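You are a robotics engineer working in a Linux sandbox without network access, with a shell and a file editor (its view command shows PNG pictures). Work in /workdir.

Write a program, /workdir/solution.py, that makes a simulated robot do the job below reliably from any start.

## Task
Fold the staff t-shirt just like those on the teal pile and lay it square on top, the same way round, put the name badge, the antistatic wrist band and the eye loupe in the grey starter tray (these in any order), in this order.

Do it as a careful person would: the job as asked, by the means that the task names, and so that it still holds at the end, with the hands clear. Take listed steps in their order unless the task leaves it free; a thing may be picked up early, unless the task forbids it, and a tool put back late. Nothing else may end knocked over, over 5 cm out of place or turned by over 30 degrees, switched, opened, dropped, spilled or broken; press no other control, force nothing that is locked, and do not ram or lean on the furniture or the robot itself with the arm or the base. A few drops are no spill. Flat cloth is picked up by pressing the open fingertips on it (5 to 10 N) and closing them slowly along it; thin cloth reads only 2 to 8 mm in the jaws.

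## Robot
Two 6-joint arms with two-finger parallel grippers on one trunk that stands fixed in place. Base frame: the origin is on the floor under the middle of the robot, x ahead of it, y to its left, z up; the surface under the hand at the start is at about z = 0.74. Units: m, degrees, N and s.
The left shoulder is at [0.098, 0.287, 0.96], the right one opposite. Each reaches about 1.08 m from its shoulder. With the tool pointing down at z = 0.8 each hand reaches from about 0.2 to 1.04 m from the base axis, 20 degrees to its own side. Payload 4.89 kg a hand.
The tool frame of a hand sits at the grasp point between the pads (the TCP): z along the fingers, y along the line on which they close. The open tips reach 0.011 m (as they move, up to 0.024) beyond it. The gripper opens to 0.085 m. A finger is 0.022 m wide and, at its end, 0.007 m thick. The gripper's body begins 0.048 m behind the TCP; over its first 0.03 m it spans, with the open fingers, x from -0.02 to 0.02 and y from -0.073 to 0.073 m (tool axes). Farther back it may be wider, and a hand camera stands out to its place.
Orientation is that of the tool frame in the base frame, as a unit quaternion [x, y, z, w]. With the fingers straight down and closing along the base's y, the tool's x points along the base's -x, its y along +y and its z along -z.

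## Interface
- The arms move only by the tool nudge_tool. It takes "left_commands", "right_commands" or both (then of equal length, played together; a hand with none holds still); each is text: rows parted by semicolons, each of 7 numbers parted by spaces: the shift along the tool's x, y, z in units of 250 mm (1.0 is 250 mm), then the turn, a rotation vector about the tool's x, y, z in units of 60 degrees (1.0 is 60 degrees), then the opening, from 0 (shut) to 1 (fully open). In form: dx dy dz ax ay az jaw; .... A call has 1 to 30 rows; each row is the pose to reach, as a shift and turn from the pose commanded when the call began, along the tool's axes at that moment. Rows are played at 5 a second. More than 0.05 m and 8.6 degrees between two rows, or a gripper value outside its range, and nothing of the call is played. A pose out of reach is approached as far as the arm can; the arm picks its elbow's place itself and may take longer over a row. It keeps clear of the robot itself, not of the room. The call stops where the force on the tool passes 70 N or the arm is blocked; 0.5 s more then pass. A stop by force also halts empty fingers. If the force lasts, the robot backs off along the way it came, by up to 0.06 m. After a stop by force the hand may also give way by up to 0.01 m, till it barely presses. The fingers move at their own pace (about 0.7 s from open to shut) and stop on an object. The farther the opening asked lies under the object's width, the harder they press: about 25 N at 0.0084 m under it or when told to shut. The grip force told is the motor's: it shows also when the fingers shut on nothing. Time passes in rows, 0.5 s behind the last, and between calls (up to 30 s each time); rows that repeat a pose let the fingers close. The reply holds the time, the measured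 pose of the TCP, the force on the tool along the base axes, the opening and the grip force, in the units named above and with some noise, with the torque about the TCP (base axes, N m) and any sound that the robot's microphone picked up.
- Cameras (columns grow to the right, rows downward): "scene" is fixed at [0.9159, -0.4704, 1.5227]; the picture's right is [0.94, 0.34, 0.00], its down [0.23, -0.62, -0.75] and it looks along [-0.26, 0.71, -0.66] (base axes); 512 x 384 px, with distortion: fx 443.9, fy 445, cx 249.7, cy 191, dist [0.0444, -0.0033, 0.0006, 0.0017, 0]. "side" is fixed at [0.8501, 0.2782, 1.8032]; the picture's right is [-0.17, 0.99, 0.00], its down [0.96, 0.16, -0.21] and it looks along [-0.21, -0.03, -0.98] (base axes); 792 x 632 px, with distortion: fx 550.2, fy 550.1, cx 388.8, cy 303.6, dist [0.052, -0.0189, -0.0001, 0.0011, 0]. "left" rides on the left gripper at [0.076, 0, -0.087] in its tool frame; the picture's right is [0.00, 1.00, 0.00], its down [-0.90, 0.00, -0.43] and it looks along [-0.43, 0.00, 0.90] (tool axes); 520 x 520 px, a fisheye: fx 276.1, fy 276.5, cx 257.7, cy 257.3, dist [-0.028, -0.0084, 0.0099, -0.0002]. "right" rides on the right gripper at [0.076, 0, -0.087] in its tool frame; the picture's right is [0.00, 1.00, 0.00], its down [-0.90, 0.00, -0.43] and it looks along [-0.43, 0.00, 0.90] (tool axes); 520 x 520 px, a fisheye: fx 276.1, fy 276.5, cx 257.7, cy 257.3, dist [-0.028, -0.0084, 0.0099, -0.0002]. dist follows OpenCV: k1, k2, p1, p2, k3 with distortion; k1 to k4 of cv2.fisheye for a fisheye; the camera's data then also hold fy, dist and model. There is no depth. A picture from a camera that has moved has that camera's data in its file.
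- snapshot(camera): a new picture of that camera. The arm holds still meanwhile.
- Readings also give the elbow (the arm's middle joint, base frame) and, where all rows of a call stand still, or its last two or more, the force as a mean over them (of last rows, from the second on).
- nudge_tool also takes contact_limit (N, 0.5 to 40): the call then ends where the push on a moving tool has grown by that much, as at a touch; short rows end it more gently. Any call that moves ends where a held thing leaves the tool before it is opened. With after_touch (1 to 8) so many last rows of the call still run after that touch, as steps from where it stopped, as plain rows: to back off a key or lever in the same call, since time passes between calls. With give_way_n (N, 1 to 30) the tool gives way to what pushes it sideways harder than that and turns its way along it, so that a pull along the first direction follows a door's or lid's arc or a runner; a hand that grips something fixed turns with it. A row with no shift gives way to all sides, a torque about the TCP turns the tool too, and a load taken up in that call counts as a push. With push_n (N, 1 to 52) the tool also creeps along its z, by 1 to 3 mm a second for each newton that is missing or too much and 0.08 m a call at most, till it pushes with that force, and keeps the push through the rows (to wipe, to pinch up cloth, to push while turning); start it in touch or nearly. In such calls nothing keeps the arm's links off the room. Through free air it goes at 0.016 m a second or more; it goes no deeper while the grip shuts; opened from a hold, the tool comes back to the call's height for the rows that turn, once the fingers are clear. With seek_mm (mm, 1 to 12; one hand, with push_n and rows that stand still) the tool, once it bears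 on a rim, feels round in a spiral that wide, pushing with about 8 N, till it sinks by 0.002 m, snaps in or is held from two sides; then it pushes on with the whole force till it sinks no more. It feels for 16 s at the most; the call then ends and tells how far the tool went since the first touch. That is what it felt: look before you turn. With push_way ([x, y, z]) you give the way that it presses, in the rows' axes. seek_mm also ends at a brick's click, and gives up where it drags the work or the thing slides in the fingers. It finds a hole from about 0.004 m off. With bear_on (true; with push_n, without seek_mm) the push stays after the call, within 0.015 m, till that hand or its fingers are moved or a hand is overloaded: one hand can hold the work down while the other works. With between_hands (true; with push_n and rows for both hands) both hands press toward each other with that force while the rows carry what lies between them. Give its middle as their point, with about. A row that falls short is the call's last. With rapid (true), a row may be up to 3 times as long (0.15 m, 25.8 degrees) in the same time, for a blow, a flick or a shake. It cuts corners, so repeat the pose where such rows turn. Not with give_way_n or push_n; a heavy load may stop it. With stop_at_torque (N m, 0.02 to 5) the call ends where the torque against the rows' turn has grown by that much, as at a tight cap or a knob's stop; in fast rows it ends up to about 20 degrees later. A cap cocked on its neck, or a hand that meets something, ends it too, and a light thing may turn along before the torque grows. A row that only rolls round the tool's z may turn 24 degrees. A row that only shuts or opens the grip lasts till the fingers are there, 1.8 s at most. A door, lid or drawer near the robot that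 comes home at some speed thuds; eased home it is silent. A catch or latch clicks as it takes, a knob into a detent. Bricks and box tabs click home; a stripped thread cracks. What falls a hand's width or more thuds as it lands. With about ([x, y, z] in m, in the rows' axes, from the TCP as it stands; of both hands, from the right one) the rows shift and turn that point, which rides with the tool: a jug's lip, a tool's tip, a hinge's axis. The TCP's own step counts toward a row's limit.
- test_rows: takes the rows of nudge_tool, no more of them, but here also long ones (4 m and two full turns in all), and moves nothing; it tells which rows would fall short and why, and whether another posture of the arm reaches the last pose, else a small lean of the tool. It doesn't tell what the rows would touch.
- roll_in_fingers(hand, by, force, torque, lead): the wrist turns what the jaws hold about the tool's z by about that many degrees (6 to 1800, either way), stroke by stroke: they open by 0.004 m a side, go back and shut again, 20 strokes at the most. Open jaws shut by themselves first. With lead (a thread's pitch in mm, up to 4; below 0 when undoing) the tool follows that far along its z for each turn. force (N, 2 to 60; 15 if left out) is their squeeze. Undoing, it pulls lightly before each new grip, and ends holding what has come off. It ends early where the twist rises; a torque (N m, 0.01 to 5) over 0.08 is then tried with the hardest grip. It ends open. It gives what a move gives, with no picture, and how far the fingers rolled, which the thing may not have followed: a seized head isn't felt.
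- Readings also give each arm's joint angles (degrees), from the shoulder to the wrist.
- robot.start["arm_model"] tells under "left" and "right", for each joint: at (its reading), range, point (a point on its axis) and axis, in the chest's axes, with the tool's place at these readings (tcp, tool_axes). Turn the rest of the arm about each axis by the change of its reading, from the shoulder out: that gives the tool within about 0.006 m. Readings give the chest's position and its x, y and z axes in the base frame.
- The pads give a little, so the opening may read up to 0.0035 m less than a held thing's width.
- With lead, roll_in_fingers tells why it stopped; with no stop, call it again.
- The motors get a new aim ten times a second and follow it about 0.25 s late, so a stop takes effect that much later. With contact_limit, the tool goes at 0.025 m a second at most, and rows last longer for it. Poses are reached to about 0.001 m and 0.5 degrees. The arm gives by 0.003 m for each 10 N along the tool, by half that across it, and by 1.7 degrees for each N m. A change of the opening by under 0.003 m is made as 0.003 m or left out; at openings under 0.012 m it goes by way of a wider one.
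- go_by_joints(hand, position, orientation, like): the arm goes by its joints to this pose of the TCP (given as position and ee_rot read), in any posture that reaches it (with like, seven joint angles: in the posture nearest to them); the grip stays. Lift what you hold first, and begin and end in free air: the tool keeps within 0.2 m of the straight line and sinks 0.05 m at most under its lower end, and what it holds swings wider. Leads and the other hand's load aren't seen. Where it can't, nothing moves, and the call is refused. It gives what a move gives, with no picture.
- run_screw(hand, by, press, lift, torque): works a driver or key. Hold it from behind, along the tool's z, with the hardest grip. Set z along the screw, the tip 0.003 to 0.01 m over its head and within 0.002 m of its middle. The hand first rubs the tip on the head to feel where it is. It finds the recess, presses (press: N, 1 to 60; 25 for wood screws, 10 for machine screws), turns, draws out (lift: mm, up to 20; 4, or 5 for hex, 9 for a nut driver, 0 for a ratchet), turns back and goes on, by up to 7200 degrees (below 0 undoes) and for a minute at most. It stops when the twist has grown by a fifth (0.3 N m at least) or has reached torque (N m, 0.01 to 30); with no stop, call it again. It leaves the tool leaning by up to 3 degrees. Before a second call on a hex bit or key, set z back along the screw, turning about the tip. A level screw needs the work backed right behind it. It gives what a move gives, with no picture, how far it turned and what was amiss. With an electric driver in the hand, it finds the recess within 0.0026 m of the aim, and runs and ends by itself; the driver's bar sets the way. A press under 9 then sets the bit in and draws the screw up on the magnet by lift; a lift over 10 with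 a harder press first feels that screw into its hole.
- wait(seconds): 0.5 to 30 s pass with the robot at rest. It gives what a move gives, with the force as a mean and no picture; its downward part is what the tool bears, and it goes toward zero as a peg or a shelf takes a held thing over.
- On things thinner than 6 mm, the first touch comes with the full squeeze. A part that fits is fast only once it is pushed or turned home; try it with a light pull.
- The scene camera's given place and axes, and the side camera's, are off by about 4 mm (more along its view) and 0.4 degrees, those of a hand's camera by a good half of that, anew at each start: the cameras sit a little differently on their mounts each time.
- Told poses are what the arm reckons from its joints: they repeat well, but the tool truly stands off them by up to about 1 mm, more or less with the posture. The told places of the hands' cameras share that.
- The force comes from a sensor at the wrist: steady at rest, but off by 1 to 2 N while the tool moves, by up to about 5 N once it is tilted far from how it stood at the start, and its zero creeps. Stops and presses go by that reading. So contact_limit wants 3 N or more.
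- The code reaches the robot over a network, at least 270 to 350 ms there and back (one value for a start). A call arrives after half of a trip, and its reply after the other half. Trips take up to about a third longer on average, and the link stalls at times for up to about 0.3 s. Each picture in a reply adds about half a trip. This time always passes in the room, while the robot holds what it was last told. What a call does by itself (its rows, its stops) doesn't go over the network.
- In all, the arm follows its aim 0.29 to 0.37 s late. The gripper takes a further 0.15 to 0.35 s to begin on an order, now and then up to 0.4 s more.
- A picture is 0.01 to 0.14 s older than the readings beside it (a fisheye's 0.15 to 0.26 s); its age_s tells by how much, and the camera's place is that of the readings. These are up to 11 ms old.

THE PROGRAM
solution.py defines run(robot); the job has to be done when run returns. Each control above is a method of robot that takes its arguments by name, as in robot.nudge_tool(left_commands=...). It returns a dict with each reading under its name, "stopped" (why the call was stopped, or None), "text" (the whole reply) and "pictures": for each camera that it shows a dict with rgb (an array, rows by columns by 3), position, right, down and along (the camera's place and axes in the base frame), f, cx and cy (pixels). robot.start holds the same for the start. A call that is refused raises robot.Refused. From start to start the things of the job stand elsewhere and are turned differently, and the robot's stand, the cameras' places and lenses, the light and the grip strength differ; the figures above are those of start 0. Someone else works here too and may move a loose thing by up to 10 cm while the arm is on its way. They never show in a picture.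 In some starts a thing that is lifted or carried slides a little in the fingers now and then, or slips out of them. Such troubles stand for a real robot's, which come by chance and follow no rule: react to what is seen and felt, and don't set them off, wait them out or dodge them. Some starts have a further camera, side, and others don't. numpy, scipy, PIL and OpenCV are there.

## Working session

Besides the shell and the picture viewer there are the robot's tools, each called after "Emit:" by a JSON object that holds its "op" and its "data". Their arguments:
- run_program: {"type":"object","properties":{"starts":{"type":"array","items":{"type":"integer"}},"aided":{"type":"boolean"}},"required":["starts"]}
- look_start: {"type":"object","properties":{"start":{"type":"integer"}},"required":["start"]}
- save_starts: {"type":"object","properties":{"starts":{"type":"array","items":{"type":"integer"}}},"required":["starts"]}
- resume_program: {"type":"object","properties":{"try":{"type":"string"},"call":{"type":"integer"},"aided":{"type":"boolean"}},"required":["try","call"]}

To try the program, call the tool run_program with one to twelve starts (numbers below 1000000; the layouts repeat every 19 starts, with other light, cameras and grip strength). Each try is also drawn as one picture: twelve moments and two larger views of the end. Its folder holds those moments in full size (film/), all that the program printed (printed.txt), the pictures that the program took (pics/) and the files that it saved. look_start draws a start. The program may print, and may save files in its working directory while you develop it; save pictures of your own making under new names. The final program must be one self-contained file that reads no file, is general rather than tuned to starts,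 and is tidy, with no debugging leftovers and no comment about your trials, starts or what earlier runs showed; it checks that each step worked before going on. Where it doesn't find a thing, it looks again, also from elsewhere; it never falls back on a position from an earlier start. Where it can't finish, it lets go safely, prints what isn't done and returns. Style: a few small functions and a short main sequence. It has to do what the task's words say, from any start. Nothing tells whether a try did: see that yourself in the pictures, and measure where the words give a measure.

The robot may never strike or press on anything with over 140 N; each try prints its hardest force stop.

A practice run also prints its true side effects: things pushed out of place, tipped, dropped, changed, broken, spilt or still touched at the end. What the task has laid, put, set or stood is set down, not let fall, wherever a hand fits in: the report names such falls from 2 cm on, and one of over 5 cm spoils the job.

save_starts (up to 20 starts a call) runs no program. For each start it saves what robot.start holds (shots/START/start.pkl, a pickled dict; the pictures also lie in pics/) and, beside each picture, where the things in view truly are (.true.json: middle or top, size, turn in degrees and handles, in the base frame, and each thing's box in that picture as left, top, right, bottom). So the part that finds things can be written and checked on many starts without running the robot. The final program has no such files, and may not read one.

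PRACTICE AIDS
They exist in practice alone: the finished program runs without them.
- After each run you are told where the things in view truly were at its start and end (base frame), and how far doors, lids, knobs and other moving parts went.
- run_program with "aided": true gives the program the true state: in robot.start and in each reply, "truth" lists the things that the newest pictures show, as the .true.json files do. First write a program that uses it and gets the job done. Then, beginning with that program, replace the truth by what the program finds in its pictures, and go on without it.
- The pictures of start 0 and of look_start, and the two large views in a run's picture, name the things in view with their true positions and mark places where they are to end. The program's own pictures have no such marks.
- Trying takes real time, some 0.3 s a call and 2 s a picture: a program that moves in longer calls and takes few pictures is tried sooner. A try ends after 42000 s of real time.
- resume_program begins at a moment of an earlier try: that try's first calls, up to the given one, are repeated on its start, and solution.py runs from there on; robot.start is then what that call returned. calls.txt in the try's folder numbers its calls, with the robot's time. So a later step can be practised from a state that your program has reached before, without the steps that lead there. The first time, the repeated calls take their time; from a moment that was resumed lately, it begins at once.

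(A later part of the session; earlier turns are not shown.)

```bash
cd /workdir; cat src/d_shirt.py src/x6.py
```

```text
# ---------------------------------------------------------------- the shirt

INSET = 0.027         # how far inside a folded edge it is pinched


class Bench:
    """The bench's front edge, the pile, and the free lane to the left of the pile in which the shirt is folded."""

    def __init__(self, arms):
        self.front = front_edge(View(arms.look('right', (0.55, -0.18), 0.5, 12), 0))
        self.near = max(self.front + 0.055, 0.38)
        tray, things = survey_things(arms, self.front)
        if not tray:
            raise Trouble('the tray is not to be seen')
        edges = [tray.world(np.multiply(TRAY.mark, (side, -1)) / 2)[1] for side in (-1, 1)]
        self.left = min(0.24, *edges, *[frame.origin[1] - 0.035 for frame in things.values() if frame]) - 0.015
        first = survey(arms, (self.front + 0.2, -0.18), 0.52)
        view = View(first, 0.01)
        self.pile = Pile(first, arms.look('right', view.xy[rough_pile(view)].mean(0) + [0.02, 0], 0.36))
        self.home = self.pile.frame.origin
        lack = self.home[1] + self.pile.size[0] / 2 + 0.715 - self.left
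        self.aside = self.home - [0, min(lack, 0.09) if lack > 0.005 else 0]
        log('bench', self.front, self.left, self.home, self.pile.size, self.pile.height, 'lack', lack)  # DBG

    def shirt_in(self, picture, height=0.004):
        """A view of the lane, the shirt's mask in it, and the mask of where the shirt could not be told."""
        view = View(picture, height)
        eye, xy = picture['position'], view.xy
        at_top = xy + (eye[:2] - xy) * self.pile.height / (eye[2] - TABLE)
        hidden = self.pile.covers(xy, 0.01) | self.pile.covers(at_top, 0.01)
        return view, view.cloth(hidden), hidden | ~view.seen


def survey(arms, xy, height=0.46):
    """A picture from the right hand, with the left one out of the way."""
    arms.go({'left': dict(at=[0.45, 0.3, 1.08], yaw=0), 'right': dict(at=above(xy, height), yaw=0, tilt=9, jaw=1)},
            {'rows': 2})
    return arms.picture('right')


def slide_pile(arms, pile, goal):
    """Push the pile sideways by its lowest shirt, with the open fingers, until it is seen at the goal."""
    for _ in range(3):
        if abs(goal[1] - pile.frame.origin[1]) < 0.012:
            return
        way = pile.frame.axes[0] * np.sign(pile.frame.axes[0] @ (goal - pile.frame.origin))
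        rot = tool(wrap(heading(way), 180) % 180, 10, heading(way))
        start, end = pile.frame.origin - way * (pile.size[0] / 2 + 0.035), goal - way * (pile.size[0] / 2 + 0.012)
        arms.go({'right': dict(at=above(start, 0.14), rot=rot, jaw=1)},
                {'right': dict(at=above(start, -0.007), rot=rot), 'step': 0.025},
                {'right': dict(at=above(end, -0.007), rot=rot), 'step': 0.015})
        arms.go(*[{'right': dict(at=above(end - way * 0.025, height), rot=rot)} for height in (-0.004, 0.14)])
        view = View(arms.look('right', goal + [0.02, 0], 0.36), pile.height - 0.005)
        size = pile.locate(view, np.abs(view.xy[..., 1] - goal[1]) > pile.size[0] / 2 + 0.025)
        log('slid', pile.frame.origin - goal, pile.frame.down, size)  # DBG
    raise Trouble('the pile does not slide')


def hang(arms, bench, hand, y):
    """Lift the shirt in one hand until it hangs clear of the bench; returns the x at which it hangs."""
    x = min(bench.front + 0.25, 0.66)
    rest = {'left': dict(at=[0.45, 0.3, 1.08]), 'right': dict(at=[0.5, -0.45, 1.08])}
    arms.go({**rest, hand: dict(at=[x - 0.05, arms.place(hand)[1] / 2 - 0.04, 1.1], yaw=-30 * SIDE[hand])},
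            {hand: dict(at=[x, y, 1.53], tilt=72)}, {'rows': 3})
    arms.check(hand)
    return x


def left_tip(view, cloth):
    if not cloth.any():
        raise Trouble('the shirt is not to be seen')
    return tip_of(view, cloth, view.xy[cloth][view.xy[cloth][:, 1].argmax()])


def trail(arms, bench):
    """Hang the shirt from the right hand and draw it out over the bench; returns the spot that hung lowest."""
    x = hang(arms, bench, 'right', 0.03)
    if V['drop']:  # DBG
        V['drop'] -= 1; arms.go({'right': dict(jaw=0.5), 'rows': 6}); arms.check('right')  # DBG
    arms.go({'right': dict(at=[x, -0.42, 1.12], yaw=10, tilt=21), 'left': dict(at=[x - 0.02, 0.08, 1.02], yaw=0, jaw=1)})
    arms.check('right')
    view, cloth, _ = bench.shirt_in(arms.picture('left'))
    spot = left_tip(view, cloth)
    show('trail', view, cloth, points=[spot[0]])  # DBG
    if spot[0][1] > -0.04:
        return spot
    arms.go({'right': dict(at=[x, -0.44, 0.8])})
    arms.let_go('right')
    return left_tip(*bench.shirt_in(survey(arms, (x, -0.2)))[:2])


def stretch(arms, most):
    """Move the right hand away from the left until the cloth between them is taut; returns their distance."""
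    left = arms.place('left')
    arms.go({'right': dict(at=left + most * unit(arms.place('right') - left), rot=arms.rot('right'))}, contact_limit=3.5)
    arms.check('left', 'right')
    return np.linalg.norm(arms.place('right') - left)


def lay_diagonal(arms, bench):
    """Spread the shirt between the hands and lay it down, the left hand holding on; returns how it lies."""
    x, y = np.clip(bench.front + 0.47, 0.77, 0.9), min(0.2, bench.left + 0.02)
    arms.go({'left': dict(at=arms.place('left') + [0, 0, 0.25])},
            {'left': dict(at=[x, y, 1.23], yaw=-70, tilt=45), 'right': dict(at=[x, y - 0.67, 1.23], yaw=40, tilt=45)})
    span = stretch(arms, 0.74)
    arms.go({'left': dict(at=[x, y, 1.14], tilt=45), 'right': dict(at=[x, y - span, 1.14], tilt=45)},
            {'left': dict(at=[x - 0.39, y, 0.79]), 'right': dict(at=[x - 0.39, y - span + 0.01, 0.81])})
    arms.let_go('right')
    view, cloth, blind = bench.shirt_in(arms.look('right', (x - 0.17, y - 0.45), 0.42, 6))
    top = [mirrored(SHOULDER), mirrored(COLLAR), mirrored(NECK), (0, 0.02), NECK, COLLAR, SHOULDER, CUFF_TOP, CUFF_LOW,
           ARMPIT, (ARMPIT[0], 0.35)]
    shirt, miss = match_outline(view, cloth, blind, top, Frame((x - 0.09, y - 0.61), 136), 0.12, 24)
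    log('diagonal', miss, len(view.lettering(cloth)[0]), shirt.local(arms.place('left')[:2]))  # DBG
    show('diagonal', view, cloth, [shirt.world(top)], [shirt.world((0.15, 0.062))])  # DBG
    return shirt if miss < 0.006 else None, view, cloth


def take_by_side(arms, bench):
    """From any heap, end with the left hand on a corner of the hem and the right on the shoulder above it.

    A shirt held by any spot hangs lowest by a cuff or a corner of the hem, and held by that, by the opposite one.
    """
    view, cloth, _ = bench.shirt_in(survey(arms, (bench.front + 0.2, -0.15), 0.52), 0.01)
    x, y = np.moveaxis(view.xy, -1, 0)
    spot, across = lobe(view, cloth, (x > bench.front + 0.02) & (y < bench.left))
    show('heap', view, cloth, points=[spot])  # DBG
    for _ in range(6):
        arms.pinch(right=(above(spot, 0.008), across))
        spot, across = trail(arms, bench)
        if not arms.holds('right'):
            continue
        arms.yaw['left'] = -60
        arms.pinch(left=(above(spot, 0.004), across))
        shirt, view, cloth = lay_diagonal(arms, bench)
        if shirt and len(view.lettering(cloth)[0]) > 60:
            arms.yaw['right'] = 90
            arms.pinch(right=(above(shirt.world((0.15, 0.062)), 0.004), shirt.down + 90))
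            return
        corner = arms.place('left')[:2]
        arms.go({'left': dict(at=above(corner, 0.015))})
        arms.let_go('left')
        view, cloth, _ = bench.shirt_in(survey(arms, (bench.near + 0.15, -0.1)))
        points = view.xy[cloth]
        end = shirt.world(CUFF_TOP) if shirt else corner
        spot, across = tip_of(view, cloth, points[np.linalg.norm(points - end, axis=1).argmin()])
        show('next', view, cloth, points=[spot])  # DBG
    raise Trouble('the shirt does not open out')


def lay_flat(arms, bench):
    """Lay the shirt on its face along the lane, with the held side and its sleeve folded onto the back."""
    near, hem, x = bench.near, bench.left - 0.005, min(bench.near + 0.5, 1.03)
    arms.go({'left': dict(at=[x - 0.3, hem, 1.1], yaw=-90), 'right': dict(at=[x - 0.15, hem - 0.55, 1.05], yaw=90)},
            {'left': dict(at=[x - 0.1, hem, 1.33], tilt=60), 'right': dict(at=[x - 0.1, hem - 0.58, 1.26], tilt=60)})
    y = hem - np.sqrt((stretch(arms, 0.66) - 0.025) ** 2 - 0.07 ** 2)

    def both(x, z, tilt, step=0.044):
        return {'left': dict(at=[x, hem, z + 0.07], tilt=tilt), 'right': dict(at=[x, y, z], tilt=tilt), 'step': step}
    arms.go(both(x, 1.25, 75), {'rows': 3}, both(x - 0.02, 1.2, 75), both(near + 0.22, 0.98, 45, 0.035),
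            both(near, 0.755, 30, 0.03), {'left': dict(at=[near + 0.07, hem - 0.005, 0.755]), 'step': 0.02})
    arms.check('left', 'right')
    arms.let_go('left', 'right')


def double(arms, bench):
    """Fold the flat shirt's hem up to its shoulders; returns the shirt's Frame."""
    view, cloth, blind = bench.shirt_in(survey(arms, (bench.near + 0.19, bench.left - 0.42)))
    side = [COLLAR, SHOULDER, CUFF_TOP, CUFF_LOW, ARMPIT, HEM, (-0.05, HEM[1])]
    shirt, miss = match_outline(view, cloth, blind, side, Frame((bench.near + 0.14, bench.left - 0.69), 90), 0.07, 12)
    show('flat', view, cloth, [shirt.world(side)])  # DBG
    points = view.xy[cloth]
    crease, corner = (edge(shirt, points, 0, -1, span) for span in ((0.14, 0.62), (0.64, 0.68)))
    log('flat', miss, shirt.down, 'crease', crease, corner, len(view.lettering(cloth)[0]))  # DBG
    if miss > 0.007 or len(view.lettering(cloth)[0]) > 60 or np.abs(crease + bench.pile.size[0] / 2).max() > 0.028:
        raise Trouble('the shirt does not lie flat on its face')
    far = next(u for u in np.arange(0.17, -1, -0.01)
               if fits('right', above(shirt.world((u, HEM[1])), 0), tool(-90, -27, -90)))
    span = corner[1] + INSET, far
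    spots = dict(zip(SIDE, zip(span, edge(shirt, points, 1, 1, span) - 0.02)))
    arms.yaw.update(left=-90, right=-90)
    arms.pinch(least=0.003, **{hand: (above(shirt.world(uv), 0.005), shirt.down - 90) for hand, uv in spots.items()})
    log('hem', np.array(list(spots.values())))  # DBG
    middle = bench.pile.size[1] + V['slack']
    arms.go({**{hand: dict(at=above(shirt.world((u, middle)), V['apex'])) for hand, (u, v) in spots.items()}, 'step': 0.035},
            {**{hand: dict(at=above(shirt.world((u, 2 * middle - v)), 0.025)) for hand, (u, v) in spots.items()},
             'step': 0.03})
    arms.check('left', 'right')
    arms.let_go('left', 'right', opening=0.5)
    return shirt


def take_by_crease(arms, frame, points, sign, height):
    """Pinch all layers at both ends of a packet's creased side; returns the middle's distance ahead of the hands'."""
    top = np.percentile(frame.local(points)[:, 1], 0.15)
    crease = edge(frame, points, 0, sign, (top + 0.13, top + 0.29)).mean()
    fold = edge(frame, points, 1, 1, sorted((crease - 0.02 * sign, crease - 0.12 * sign))).mean()
    inward = frame.down + 90 * sign
    spots = {hand: (above(frame.world((crease - INSET * sign, v)), height + 0.012), inward)
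             for hand, v in (('left', fold - 0.027), ('right', top + 0.095))}
    log('crease', crease, 'top', top, 'length', fold - top)  # DBG
    arms.yaw.update(left=frame.down - 180, right=frame.down - 180)
    arms.pinch(0.6, 0.005, **spots)
    return (top + fold) / 2 - frame.local(arms.place('left')[:2] / 2 + arms.place('right')[:2] / 2)[1], inward


def fold_under(arms, frame, width, height, grip):
    """Hang the doubled shirt from its crease and lay it face up into a Frame, with its other side folded under."""
    offset, inward = grip
    left, right = arms.place('left'), arms.place('right')
    span, was, yaws = np.linalg.norm(left - right), heading(left - right), dict(arms.yaw)
    turn, lean = wrap(frame.down - was), max(0, 100 * (frame.origin[0] - 0.51))    # keeps the wrists apart

    def pose(middle, z, share=1, step=0.044):
        half = ray(was + turn * share) * span / 2
        return {hand: dict(at=above(middle + SIDE[hand] * half, height + z), yaw=yaws[hand] + turn * share,
                           tilt=lean * (hand == 'left')) for hand in SIDE} | {'step': step}

    def over(u, z):
        return pose(frame.world((u, -offset)), z, step=0.025)
    peeled, turning = (left + right)[:2] / 2 + 0.2 * ray(inward), -width / 2 - V['out']
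    start = frame.world((turning + 0.24, -offset))
    arms.go(pose(peeled, 0.22, 0, 0.03), *[pose(peeled + (start - peeled) * t, 0.51, t) for t in np.linspace(0, 1, 4)],
            {'rows': 5})
    arms.check('left', 'right')
    arms.go(over(turning, 0.27), over(turning, 0.27 - V['dip']), over(width / 2 - INSET, 0.016))
    arms.check('left', 'right')
    arms.let_go('left', 'right', opening=0.6)


def within_reach(pile):
    """The place to its left at which both hands reach across the pile."""
    corner = pile.frame.world((-pile.size[0] / 2 - V['out'] - 0.02, pile.size[1] / 2 - 0.015))
    shift = next(shift for shift in np.arange(0, 1, 0.01)
                 if all(reaching('left', above(corner + [0, shift], pile.height + z), 0) for z in (0.15, 0.28)))
    return pile.frame.origin + [0, shift]


def report(tag, view, cloth, frame, size):  # DBG
    points = view.xy[cloth]  # DBG
    box = np.array([[1, 1], [1, -1], [-1, -1], [-1, 1], [1, 1]]) / 2  # DBG
    show(tag, view, cloth, [frame.world(box * size)])  # DBG
    log(tag, *[edge(frame, points, 0, s, (-0.11, 0.15)) for s in (-1, 1)], edge(frame, points, 1, 1, (-0.09, 0.11)), 'box', frame.local(points).min(0), frame.local(points).max(0), 'print', frame.local(np.vstack(view.lettering(cloth))).mean(0))  # DBG


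def fold_onto_pile(arms, bench):
    pile = bench.pile
    slide_pile(arms, pile, bench.aside)
    take_by_side(arms, bench)
    lay_flat(arms, bench)
    shirt = double(arms, bench)
    view, cloth, _ = bench.shirt_in(survey(arms, shirt.world((0.05, 0.2))), 0.008)
    show('double', view, cloth)  # DBG
    place = within_reach(pile)
    park = Frame(place + [0, pile.size[0] + 0.04], pile.frame.down)
    fold_under(arms, park, pile.size[0], 0, take_by_crease(arms, shirt, view.xy[cloth], -1, 0))
    view, cloth, _ = bench.shirt_in(survey(arms, park.origin - [0.02, 0], 0.38), 0.012)
    report('parked', view, cloth, park, pile.size)  # DBG
    for _ in range(V['again']):  # DBG
        fold_under(arms, park, pile.size[0], 0, take_by_crease(arms, park, view.xy[cloth], 1, 0))  # DBG
        view, cloth, _ = bench.shirt_in(survey(arms, park.origin - [0.02, 0], 0.38), 0.012)  # DBG
        report('parked', view, cloth, park, pile.size)  # DBG
    slide_pile(arms, pile, place)
    fold_under(arms, pile.frame, pile.size[0], pile.height, take_by_crease(arms, park, view.xy[cloth], 1, 0))
    view = View(survey(arms, pile.frame.origin - [0.02, 0], 0.38), pile.height + 0.008)
    report('laid', view, view.cloth(), pile.frame, pile.size)  # DBG
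    slide_pile(arms, pile, bench.home)


def clear_lane(arms, bench):
    """After a mishap, put the shirt down in the lane, off the pile, and free the hands."""
    pile = bench.pile
    holder = next((hand for hand in ('right', 'left') if arms.holds(hand)), None)
    arms.let_go(*[hand for hand in SIDE if hand != holder])
    if not holder:
        return
    y = bench.left - 0.15
    x = hang(arms, bench, holder, y)
    arms.go({holder: dict(at=[x, y - 0.05, TABLE + 0.12])})
    arms.let_go(holder)




import os
START = int(os.getcwd().split('start')[-1]) if 'start' in os.getcwd() else 0
V = dict(drop=0, slack=0.028, apex=0.25, out=0.01, dip=0.06, again=1)
V.update([dict(dip=0.001, out=0.035), dict(), dict(dip=0.11, out=0.0)][START // 19 % 3])


def run(robot):
    arms = Arms(robot)
    try:
        bench = Bench(arms)
        for attempt in range(2):
            try:
                fold_onto_pile(arms, bench)
                arms.look('right', bench.home + [0.05, 0.3], 0.15)
                break
            except Trouble as trouble:
                print('TROUBLE', trouble)
                if arms.state['time_s'] > 120:
                    break
                clear_lane(arms, bench)
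    except Exception as e:
        import traceback
        print('FAILED', repr(e)[:200], [f.lineno for f in traceback.extract_tb(e.__traceback__)])
```

```bash
cd /workdir; cat src/c_see.py src/e_things.py
```

```text
# ---------------------------------------------------------------- seeing

def project(picture, points):
    """Pixels of base-frame points in a hand camera's fisheye picture."""
    d = points - picture['position']
    x, y, z = d @ picture['right'], d @ picture['down'], d @ picture['along']
    r = np.hypot(x, y) + 1e-9
    t = np.arctan2(r, z)
    scale = t * np.polyval([*picture['dist'][::-1], 1], t * t) / r
    return picture['cx'] + picture['f'] * x * scale, picture['cy'] + picture['fy'] * y * scale


class View:
    """A picture laid on a level plane: rows run along x and columns along y."""

    def __init__(self, picture, height=0.004, low=(0.1, -1.0), high=(1.35, 0.62), cell=CELL):
        self.picture, self.low, self.cell = picture, np.array(low), cell
        self.xy = np.stack(np.meshgrid(*[np.arange(a, b, cell) for a, b in zip(low, high)], indexing='ij'), -1)
        u, v = project(picture, np.dstack([self.xy, np.full(self.xy.shape[:2], TABLE + height)]))
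        rgb = cv2.GaussianBlur(picture['rgb'].astype(np.float32), (0, 0), 0.6)
        self.rgb = cv2.remap(rgb, u.astype(np.float32), v.astype(np.float32), cv2.INTER_LINEAR) + 2
        du, dv = (u - picture['cx']) / picture['f'], (v - picture['cy']) / picture['fy']
        self.seen = (np.hypot(du, dv) < 1.02) & (u > 2) & (u < rgb.shape[1] - 3) & (v > 2) \
            & ((dv < 0.1) | (dv < 0.45) & (np.abs(du) < 0.3))
        self.tone = self.rgb / bench_colour(picture)

    def index(self, xy):
        return np.moveaxis((np.asarray(xy) - self.low) / self.cell, -1, 0)

    def sample(self, image, xy):
        return ndimage.map_coordinates(image.astype(np.float32), self.index(xy), order=1, mode='nearest')

    def teal(self):
        red, green, blue = np.moveaxis(self.tone, -1, 0)
        return self.seen & (blue > 1.3 * red) & (blue > 1.04 * green) & (blue < 1.6 * green) & (green > 1.12 * red)

    def cloth(self, without=None):
        """The largest teal patch, with its print and its folds' shadows filled in."""
        mask = self.teal() if without is None else self.teal() & ~without
        mask = ndimage.binary_fill_holes(morph(mask, cv2.MORPH_CLOSE, 2))
        return largest(morph(mask, cv2.MORPH_OPEN, 2))

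    def lettering(self, cloth):
        """Points of the white and of the yellow line of the print."""
        red, _, blue = np.moveaxis(self.tone, -1, 0)
        inside = morph(cloth, cv2.MORPH_ERODE, 5)
        bright = inside & (red > 1.9 * np.median(red[cloth]))
        return self.xy[bright & (blue > 0.95 * red)], self.xy[bright & (blue < 0.75 * red)]


def bench_colour(picture):
    """The colour of the bright, unclipped, cream parts of a picture: its white balance and exposure."""
    rgb = cv2.blur(picture['rgb'], (5, 5))[::4, ::4].reshape(-1, 3).astype(float) + 2
    red, green, blue = rgb.T
    cream = (rgb.max(1) < 252) & (red > 0.85 * green) & (red < 1.22 * green) & (blue < 0.97 * green) & (green > 60)
    if cream.sum() < 50:
        return np.array([200.0, 190.0, 160.0])
    return np.median(rgb[cream & (green >= np.median(green[cream]))], axis=0)


def morph(mask, operation, radius):
    disc = cv2.getStructuringElement(cv2.MORPH_ELLIPSE, (2 * radius + 1,) * 2)
    return cv2.morphologyEx(mask.astype(np.uint8), operation, disc) > 0


def largest(mask):
    labels, count = ndimage.label(mask)
    return labels == 1 + np.argmax(np.bincount(labels.ravel())[1:]) if count else mask


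def depth_inside(view, mask):
    """Signed distance to a mask's outline, positive inside."""
    return (ndimage.distance_transform_edt(mask) - ndimage.distance_transform_edt(~mask) - (mask - 0.5)) * view.cell


class Frame:
    """Where a shirt lies: the point between its collar's tips, and the heading from there to its hem."""

    def __init__(self, origin, down):
        self.origin, self.down = np.array(origin, float), down
        self.axes = np.array([ray(down - 90), ray(down)])

    def world(self, uv):
        return self.origin + np.asarray(uv) @ self.axes

    def local(self, xy):
        return (np.asarray(xy) - self.origin) @ self.axes.T


def mirrored(uv):
    return -uv[0], uv[1]


def match_outline(view, cloth, blind, corners, guess, shift, turn):
    """Fit a stretch of the shirt's outline to the cloth's; returns its Frame and the mean miss."""
    points, depths = [], []
    for a, b in zip(np.array(corners[:-1]), np.array(corners[1:])):
        inward = unit([a[1] - b[1], b[0] - a[0]])
        for t in np.linspace(0, 1, int(np.linalg.norm(b - a) / 0.012) + 3)[1:-1]:
            points += [a + (b - a) * t + inward * depth for depth in (-0.008, 0.008)]
            depths += [-0.008, 0.008]
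    middle = np.mean(points, axis=0)
    points, depth = np.array(points) - middle, np.where(blind, np.nan, depth_inside(view, cloth))
    centre, down, step = guess.world(middle), guess.down, 0.012
    while step > 0.0005:
        grid = np.arange(-shift, shift + 1e-6, step)
        centres = centre + np.stack(np.meshgrid(grid, grid), -1).reshape(-1, 1, 2)
        trials = []
        for angle in down + np.arange(-turn, turn + 1e-6, step * 250):
            rows, columns = np.rint(view.index(centres + Frame((0, 0), angle).world(points))).astype(int)
            found = depth[rows.clip(0, depth.shape[0] - 1), columns.clip(0, depth.shape[1] - 1)]
            miss = np.nan_to_num(np.minimum(np.abs(found - depths), 0.02), nan=0.008).mean(1)
            trials.append((miss.min(), angle, *centres[miss.argmin(), 0]))
        miss, down, *centre = min(trials)
        shift, turn, step = step, step * 250, step / 3
    return Frame(centre - Frame((0, 0), down).world(middle), down), miss


def front_edge(view):
    """The x at which the bench top begins."""
    red, green, _ = np.moveaxis(view.tone, -1, 0)
    top = view.seen & (green > 0.6) & (red < 1.15 * green) | view.teal()
    share = (top - 0.5 * view.seen)[:, np.abs(view.xy[0, :, 1]) < 0.4].sum(1)
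    return view.xy[np.convolve(share, [1] * 12 + [-1] * 12, 'same').argmax(), 0, 0]


def lobe(view, cloth, allowed):
    """A spot just inside the cloth's most protruding part, and the heading across that part."""
    bulk = depth_inside(view, cloth) > 0.7 * depth_inside(view, cloth).max()
    out = ndimage.distance_transform_edt(~bulk) * cloth * allowed
    if not out.any():
        raise Trouble('the shirt is not to be seen')
    return tip_of(view, cloth, view.xy[np.unravel_index(out.argmax(), out.shape)])


def tip_of(view, cloth, end):
    """A spot just inside this end of the cloth, and the heading across it."""
    points = view.xy[cloth]
    inward = unit(points[np.linalg.norm(points - end, axis=1) < 0.05].mean(0) - end)
    return end + 0.018 * inward, heading(inward) + 90


def rough_pile(view, without=False):
    """The teal patch that shows the most print."""
    teal = view.teal() & ~np.asarray(without)
    labels, _ = ndimage.label(morph(ndimage.binary_fill_holes(morph(teal, cv2.MORPH_CLOSE, 2)), cv2.MORPH_OPEN, 4))
    patches = [labels == i for i in np.nonzero(np.bincount(labels.ravel()) * view.cell ** 2 > 0.03)[0] if i]
    if not any(all(map(len, view.lettering(patch))) for patch in patches):
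        raise Trouble('the pile is not to be seen')
    return max(patches, key=lambda patch: len(view.lettering(patch)[0]))


def edge(frame, points, axis, sign, span):
    """Where cloth ends along one axis of a frame (the top end if sign is 1), at both ends of a span of the other."""
    local, stations = frame.local(points), np.linspace(*span, 15)
    ends = [(s, sign * np.max(sign * local[close, axis]))
            for s in stations if (close := np.abs(local[:, 1 - axis] - s) < 0.004).any()]
    if len(ends) < 8:
        raise Trouble('an edge of the shirt is not where it should be')
    slope, offset, *_ = stats.theilslopes(*np.transpose(ends)[::-1], method='joint')
    return offset + slope * np.array(span)


class Pile:
    """The pile's top: its height, its size and a Frame at its middle that points from collar to fold."""

    def __init__(self, *pictures):
        sight = []
        for picture in pictures:
            view = View(picture, 0.04)
            middle = above(np.vstack(view.lettering(rough_pile(view))).mean(0), 0.04)
            way = unit(middle - picture['position'])
            sight.append((np.eye(3) - np.outer(way, way), middle))
        self.height = np.linalg.solve(sum(m for m, _ in sight), sum(m @ p for m, p in sight))[2] - TABLE
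        self.size = self.locate(View(pictures[-1], self.height - 0.005))

    def locate(self, view, without=False):
        """Take the pile's Frame from this view; returns the size of its outline."""
        mask = rough_pile(view, without)
        white, yellow = (points.mean(0) for points in view.lettering(mask))
        centre, _, angle = cv2.minAreaRect(view.xy[mask].astype(np.float32))
        self.frame = Frame(centre, angle + 90 * round((heading(yellow - white) - angle) / 90))
        return np.ptp(self.frame.local(view.xy[mask]), axis=0)

    def covers(self, xy, margin):
        return (np.abs(self.frame.local(xy)) < self.size / 2 + margin).all(-1)
# ---------------------------------------------------------------- the small things

class Thing(NamedTuple):
    width: float      # between the jaws
    height: float
    mark: tuple       # size of the part by which it is recognised
    contrast: float   # how much that part stands out at least
    slot: tuple = ()  # its place in the tray


TRAY = Thing(0.13, 0.03, (0.138, 0.198), 0.45)
THINGS = {'name badge': Thing(0.024, 0.016, (0.024, 0.07), 0.63, (-0.029, -0.048)),
          'wrist band': Thing(0.056, 0.019, (0.056, 0.056), 0.3, (0.014, 0.012)),
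          'eye loupe': Thing(0.037, 0.034, (0.024, 0.024), 0.5, (-0.016, 0.065))}
CARRY = 0.04          # how high above its place in the tray a small thing is carried


def likeness(view, name, in_tray):
    """How much each spot looks like this thing's mark."""
    red, green, blue = np.moveaxis(view.tone, -1, 0)
    if name == 'wrist band':
        return np.clip((blue / green - 1.2) / 0.5, 0, 1)
    if name == 'eye loupe':
        return np.clip((blue / red - 1.17) / 0.08, 0, 1) * np.clip(green / 0.15 - 2, 0, 1) * (blue > green)
    if in_tray:
        return 2 * np.log(ndimage.grey_closing(green, 7))
    coolness = np.where((green < 1.12 * red) & (green > 0.3), blue / red, 1)
    if name == 'name badge':
        coolness /= cv2.medianBlur(np.clip(150 * coolness, 1, 255).astype(np.uint8), 71) / 150
    return np.clip((coolness - 1.02) / 0.08, 0, 1)


def stencil(name, angle, cell):
    """Weights that compare a thing's mark, turned by an angle, with what lies around it."""
    size = np.array(THINGS.get(name, TRAY).mark)
    half = int((np.hypot(*size) / 2 + 0.012) / cell)
    grid = np.stack(np.mgrid[-half:half + 1, -half:half + 1], -1) * cell
    out = (np.abs(Frame((0, 0), angle).local(grid)) - size / 2).max(-1)
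    if size[0] == size[1]:
        out = np.linalg.norm(grid, axis=-1) - size[0] / 2
    if name == 'wrist band':
        out = np.maximum(out, -0.006 - out)
    inside, around = out <= 0, (out > 0) & (out < 0.01)
    return inside / inside.sum() - around / around.sum()


def find(picture, name, centre, reach, tray=None, in_tray=False):
    """The Frame of a thing within reach of a place, outside a tray or in it; None if it is not there."""
    thing, cell = THINGS.get(name, TRAY), 0.001 if name in THINGS else CELL
    view = View(picture, thing.height, np.subtract(centre, reach + 0.11), np.add(centre, reach + 0.11), cell)
    score = likeness(view, name, in_tray).astype(np.float32) * view.seen
    allowed = (np.abs(view.xy - centre) < reach).all(-1)
    if tray:
        out = (np.abs(tray.local(view.xy)) - np.array(TRAY.mark) / 2).max(-1)
        allowed &= out < -0.01 if in_tray else out > 0.008
    trials = []
    for angle in range(0, 180, 2) if thing.mark[0] < thing.mark[1] else [90]:
        contrast = cv2.GaussianBlur(cv2.filter2D(score, -1, stencil(name, angle, cell)), (0, 0), 1) * allowed
        trials.append((contrast.max(), angle, *view.xy.reshape(-1, 2)[contrast.argmax()]))
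    contrast, angle, *middle = max(trials)
    find.contrast, find.frame = contrast, Frame(middle, angle)  # DBG
    note(name, in_tray, contrast, np.array(middle), angle)  # DBG
    return Frame(middle, angle) if contrast > thing.contrast else None


def survey_things(arms, front):
    """The tray, and each thing that is not in it with its Frame, or None if it is not seen from anywhere."""
    for x, y, height in (0.27, 0.26, 0.3), (0.16, 0.2, 0.24), (0.36, 0.2, 0.24):
        picture = arms.look('left', (front + x, y), height)
        tray, outside = find(picture, 'tray', (front + 0.3, 0.29), 0.24), dict.fromkeys(THINGS)
        for name in THINGS if tray else ():
            outside[name] = find(picture, name, (front + 0.27, 0.29), 0.25, tray)
            if not outside[name] and find(picture, name, tray.origin, 0.11, tray, in_tray=True):
                del outside[name]
        if not outside or any(outside.values()):
            break
    return tray, outside


def holding(thing, xy, floor, yaw, tilt, lean):
    """The pose of a hand that has a thing between its pads, with the fingertips just clear of the floor."""
    rot = tool(yaw, tilt, yaw) * Rotation.from_euler('x', lean, degrees=True)
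    across, closing, along = rot.as_matrix().T
    low = 0.002 + 0.011 * abs(across[2]) + (thing.width / 2 + 0.012) * abs(closing[2])
    return above(xy, floor + thing.height / 2) + along * (low - thing.height / 2) / along[2], rot


def plan_carry(name, lying, tray, turn):
    """The least leaning pair of poses in which the left hand can take a thing and set it in the tray."""
    thing = THINGS[name]
    yaws = [lying.down - 180, lying.down] if thing.mark[0] < thing.mark[1] else [turn - 90]
    choices = [(abs(tilt) + 3 * abs(lean) + abs(yaw + 90) / 10, yaw, tilt, lean)
               for yaw in yaws for tilt in range(-54, 1, 3) for lean in range(-21, 22, 3)]
    for _, yaw, tilt, lean in sorted(choices):
        take = holding(thing, lying.origin, 0, yaw, tilt, lean)
        put = holding(thing, tray.world(thing.slot), 0.004, tray.down - 180, tilt, lean)
        if all(fits('left', p + [0, 0, lift], rot) for p, rot in (take, put) for lift in (0, 0.1)):
            return take, put
    raise Trouble(f'the {name} is out of reach')


def approach(arms, name, lying, tray, turn):
    """Hover over a thing until it is seen to lie where the hand is about to take it; returns the two poses."""
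    for _ in range(3):
        (p, rot), _ = plan_carry(name, lying, tray, turn)
        arms.go({'left': dict(at=p - rot.apply([0, 0, 0.02]) + [0, 0, 0.1], rot=rot, jaw=1)}, {'rows': 2})
        was, lying = lying, find(arms.picture('left'), name, lying.origin, 0.12, tray)
        if not lying:
            break
        if np.linalg.norm(lying.origin - was.origin) < 0.02:
            return plan_carry(name, lying, tray, turn)
    raise Trouble(f'the {name} is no longer where it was')


def set_down(arms, p, rot):
    """Carry the held thing over a pose and lower it until it touches; returns how far above the pose that was."""
    arms.go({'left': dict(at=[*arms.place('left')[:2], p[2] + CARRY], rot=arms.rot('left')), 'step': 0.02},
            {'left': dict(at=p + [0, 0, CARRY], rot=rot), 'step': 0.025}, {'rows': 2})
    arms.go({'left': dict(at=p - [0, 0, 0.004], rot=rot), 'step': 0.004}, contact_limit=3.5)
    return arms.place('left')[2] - p[2]


def put_in_tray(arms, name, lying, tray, turn):
    width = THINGS[name].width
    take, put = approach(arms, name, lying, tray, turn)
    arms.go({'left': dict(at=take[0] + [0, 0, 0.04], rot=take[1], jaw=min(1, (width + 0.026) / 0.085)), 'rows': 4})
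    if arms.go({'left': dict(at=take[0], rot=take[1]), 'step': 0.005}, contact_limit=6):
        raise Trouble(f'something is in the way of the fingers at the {name}')
    arms.go({'left': dict(jaw=(width - 0.012) / 0.085), 'rows': 4})
    if abs(arms.width('left') - width) > 0.008:
        raise Trouble(f'the {name} is not in the jaws')
    if set_down(arms, *put) > 0.02:
        set_down(arms, *take)
        raise Trouble(f'something is in the way of the {name} in the tray')
    arms.let_go('left', opening=(width + 0.012) / 0.085)


def fill_tray(arms, front):
    """Put the small things in the tray; returns the names of those that are not seen in it in the end."""
    tries = dict.fromkeys(THINGS, 0)
    while True:
        tray, outside = survey_things(arms, front)
        name = min((name for name in outside if outside[name] and tries[name] < 5), key=tries.get, default=None)
        if not name:
            return list(outside)
        try:
            put_in_tray(arms, name, outside[name], tray, (0, 0, 40, -40, 75)[tries[name]])
        except Trouble as trouble:
            print(f'{name}: {trouble}')
            arms.let_go('left', opening=min(1, max(arms.width('left'), THINGS[name].width) / 0.085 + 0.15))
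        tries[name] += 1
```

```bash
cd /workdir; python3 dev/sheet.py 014 parked 4 0.95 0.3 -0.6; cat dev/sheet.py; for s in 230 240 252 262 266 269; do echo == $s; cat runs/014_start$s/printed.txt | cut -c1-260; done
```

```text
import sys,glob,cv2,numpy as np
# sheet.py run tags cols [scale] [y_left y_right]: crops of the saved top views, one per start and tag
run,tags,cols=sys.argv[1],sys.argv[2].split(','),int(sys.argv[3]); sc=float(sys.argv[4]) if len(sys.argv)>4 else 1
yl,yr=(float(sys.argv[5]),float(sys.argv[6])) if len(sys.argv)>6 else (0.35,-0.85)
X0=[.425,.425,.225,.425,.325,.475,.475,.475,.475,.425,.425,.325,.525,.225,.475,.225,.425,.425,.375]
ims=[]
for d in sorted(sum([glob.glob(f'/workdir/runs/{r}*') for r in run.split(',')],[])):
    k=int(d.split('start')[1].split('_')[0]); x0=X0[k%19]
    for f in sorted(sum([glob.glob(d+f'/v*_{t}.png') for t in tags],[])):
        im=cv2.imread(f); r=int((1.35-x0-0.7)/0.002); im=im[r:r+375,int((0.62-yl)/0.002):int((0.62-yr)/0.002)]
        im=cv2.resize(im,None,fx=sc,fy=sc,interpolation=cv2.INTER_AREA if sc<1 else cv2.INTER_CUBIC); cv2.putText(im,d.split('/')[-1].replace('start','')+' '+f.split('/')[-1][1:-4],(3,14),0,0.5,(0,0,255),1); ims.append(im)
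while len(ims)%cols: ims.append(ims[0]*0)
cv2.imwrite('/tmp/m.jpg',np.vstack([np.hstack(ims[i:i+cols]) for i in range(0,len(ims),cols)]),[1,88])
== 230
bench 0.246 0.193 [0.454, -0.595] [0.284, 0.356] 0.033 lack 0.069
slid [-0.003, 0.008] 180.0 [0.28, 0.354]
pinch 4.5
pinch 4.5
diagonal 0.004 868 [0.192, 0.656]
pinch 4.5
flat 0.005 91.0 crease [-0.165, -0.14] [-0.128, -0.109] 0
pinch 7.3 4.5
hem [[-0.082, 0.676], [0.17, 0.671]]
crease -0.162 top 0.013 length 0.327
pinch 7.3 7.3
parked [-0.135, -0.111] [0.129, 0.136] [0.187, 0.154] box [-0.13, -0.153] [0.144, 0.183] print [-0.028, 0.034]
crease 0.137 top -0.147 length 0.308
pinch 8.1 7.3
solution.py:679: RuntimeWarning: Mean of empty slice.
  log(tag, *[edge(frame, points, 0, s, (-0.11, 0.15)) for s in (-1, 1)], edge(frame, points, 1, 1, (-0.09, 0.11)), 'box', frame.local(points).min(0), frame.local(points).max(0), 'print', frame.local(np.vstack(view.lettering(cloth))).mean(0))  # DBG
numpy/_core/_methods.py:136: RuntimeWarning: invalid value encountered in divide
  ret = um.true_divide(
parked [-0.162, -0.114] [0.038, 0.094] [0.202, 0.102] box [-0.16, -0.159] [0.098, 0.181] print [nan, nan]
slid [-0.005, -0.003] 182.793 [0.282, 0.354]
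crease 0.087 top -0.155 length 0.312
pinch 0.0 0.0
again 0.0
again 0.0
TROUBLE the left hand holds no cloth
== 240
bench 0.522 0.225 [0.745, -0.632] [0.284, 0.354] 0.039 lack -0.0
pinch 3.3
pinch 6.3
diagonal 0.004 751 [0.211, 0.634]
pinch 5.2
flat 0.004 92.667 crease [-0.161, -0.139] [-0.12, -0.11] 0
pinch 5.2 4.4
hem [[-0.083, 0.668], [0.11, 0.674]]
crease -0.159 top 0.027 length 0.419
pinch 5.9 7.0
parked [-0.131, -0.118] [0.144, 0.144] [0.236, 0.222] box [-0.128, -0.195] [0.15, 0.243] print [-0.02, -0.019]
crease 0.143 top -0.187 length 0.407
pinch 5.2 7.0
parked [-0.109, -0.118] [0.153, 0.161] [0.239, 0.202] box [-0.12, -0.221] [0.162, 0.233] print [0.003, -0.041]
slid [-0.002, 0.005] 181.762 [0.285, 0.355]
crease 0.158 top -0.211 length 0.412
pinch 7.8 8.1
TROUBLE row 1 steps farther than a row can; nothing moved
== 252
bench 0.476 0.225 [0.7, -0.637] [0.286, 0.356] 0.03 lack -0.004
pinch 6.4
pinch 6.4
diagonal 0.004 840 [0.21, 0.648]
pinch 5.6
flat 0.004 89.0 crease [-0.155, -0.148] [-0.137, -0.126] 0
pinch 7.2 6.4
hem [[-0.099, 0.684], [0.14, 0.664]]
crease -0.154 top 0.018 length 0.324
pinch 7.2 2.4
again 6.4
parked [-0.12, -0.099] [0.137, 0.144] [0.208, 0.172] box [-0.119, -0.146] [0.153, 0.202] print [-0.031, 0.035]
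crease 0.143 top -0.14 length 0.314
pinch 7.6 3.6
again 8.0
parked [-0.131, -0.103] [0.138, 0.161] [0.17, 0.148] box [-0.127, -0.158] [0.159, 0.168] print [-0.03, 0.014]
slid [-0.007, -0.004] 182.291 [0.285, 0.356]
crease 0.152 top -0.152 length 0.303
pinch 7.2 7.2
TROUBLE [ 0.58 -0.55  1.04] is out of reach for the left hand
== 262
bench 0.248 0.121 [0.446, -0.604] [0.284, 0.352] 0.042 lack 0.132
slid [-0.0, 0.008] 180.434 [0.278, 0.352]
pinch 6.4
pinch 4.8
diagonal 0.004 882 [0.217, 0.646]
pinch 4.8
flat 0.005 92.333 crease [-0.169, -0.138] [-0.126, -0.118] 0
pinch 7.0 3.2
hem [[-0.091, 0.674], [0.17, 0.673]]
crease -0.167 top 0.035 length 0.292
pinch 7.0 3.2
again 6.4
TROUBLE row 1 steps farther than a row can; nothing moved
== 266
bench 0.432 0.125 [0.653, -0.637] [0.286, 0.358] 0.032 lack 0.096
slid [-0.001, 0.006] 180.0 [0.282, 0.356]
pinch 6.7
pinch 4.8
diagonal 0.005 794 [0.222, 0.65]
pinch 4.8
flat 0.004 92.0 crease [-0.167, -0.138] [-0.122, -0.128] 0
pinch 6.4 5.8
hem [[-0.101, 0.67], [0.17, 0.673]]
crease -0.164 top 0.019 length 0.315
pinch 7.7 0.6
again 7.7
parked [-0.096, -0.08] [0.143, 0.133] [0.17, 0.17] box [-0.097, -0.158] [0.177, 0.176] print [-0.012, 0.012]
crease 0.15 top -0.152 length 0.312
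pinch 7.7 9.3
parked [-0.104, -0.084] [0.147, 0.119] [0.154, 0.154] box [-0.101, -0.156] [0.169, 0.156] print [-0.02, 0.007]
slid [-0.009, -0.01] 182.663 [0.282, 0.355]
crease 0.135 top -0.152 length 0.306
pinch 8.0 7.7
TROUBLE [ 0.52 -0.58  1.04] is out of reach for the left hand
== 269
bench 0.424 0.225 [0.646, -0.636] [0.284, 0.356] 0.033 lack -0.004
pinch 4.1
pinch 6.0
diagonal 0.003 854 [0.216, 0.623]
pinch 5.6
flat 0.004 89.333 crease [-0.156, -0.141] [-0.138, -0.127] 0
pinch 6.4 3.6
hem [[-0.1, 0.669], [0.16, 0.672]]
crease -0.158 top 0.009 length 0.338
pinch 8.4 7.6
parked [-0.101, -0.088] [0.162, 0.142] [0.175, 0.17] box [-0.1, -0.156] [0.2, 0.178] print [-0.027, 0.007]
crease 0.168 top -0.148 length 0.315
pinch 0.0 5.6
again 0.0
TROUBLE the left hand holds no cloth
```

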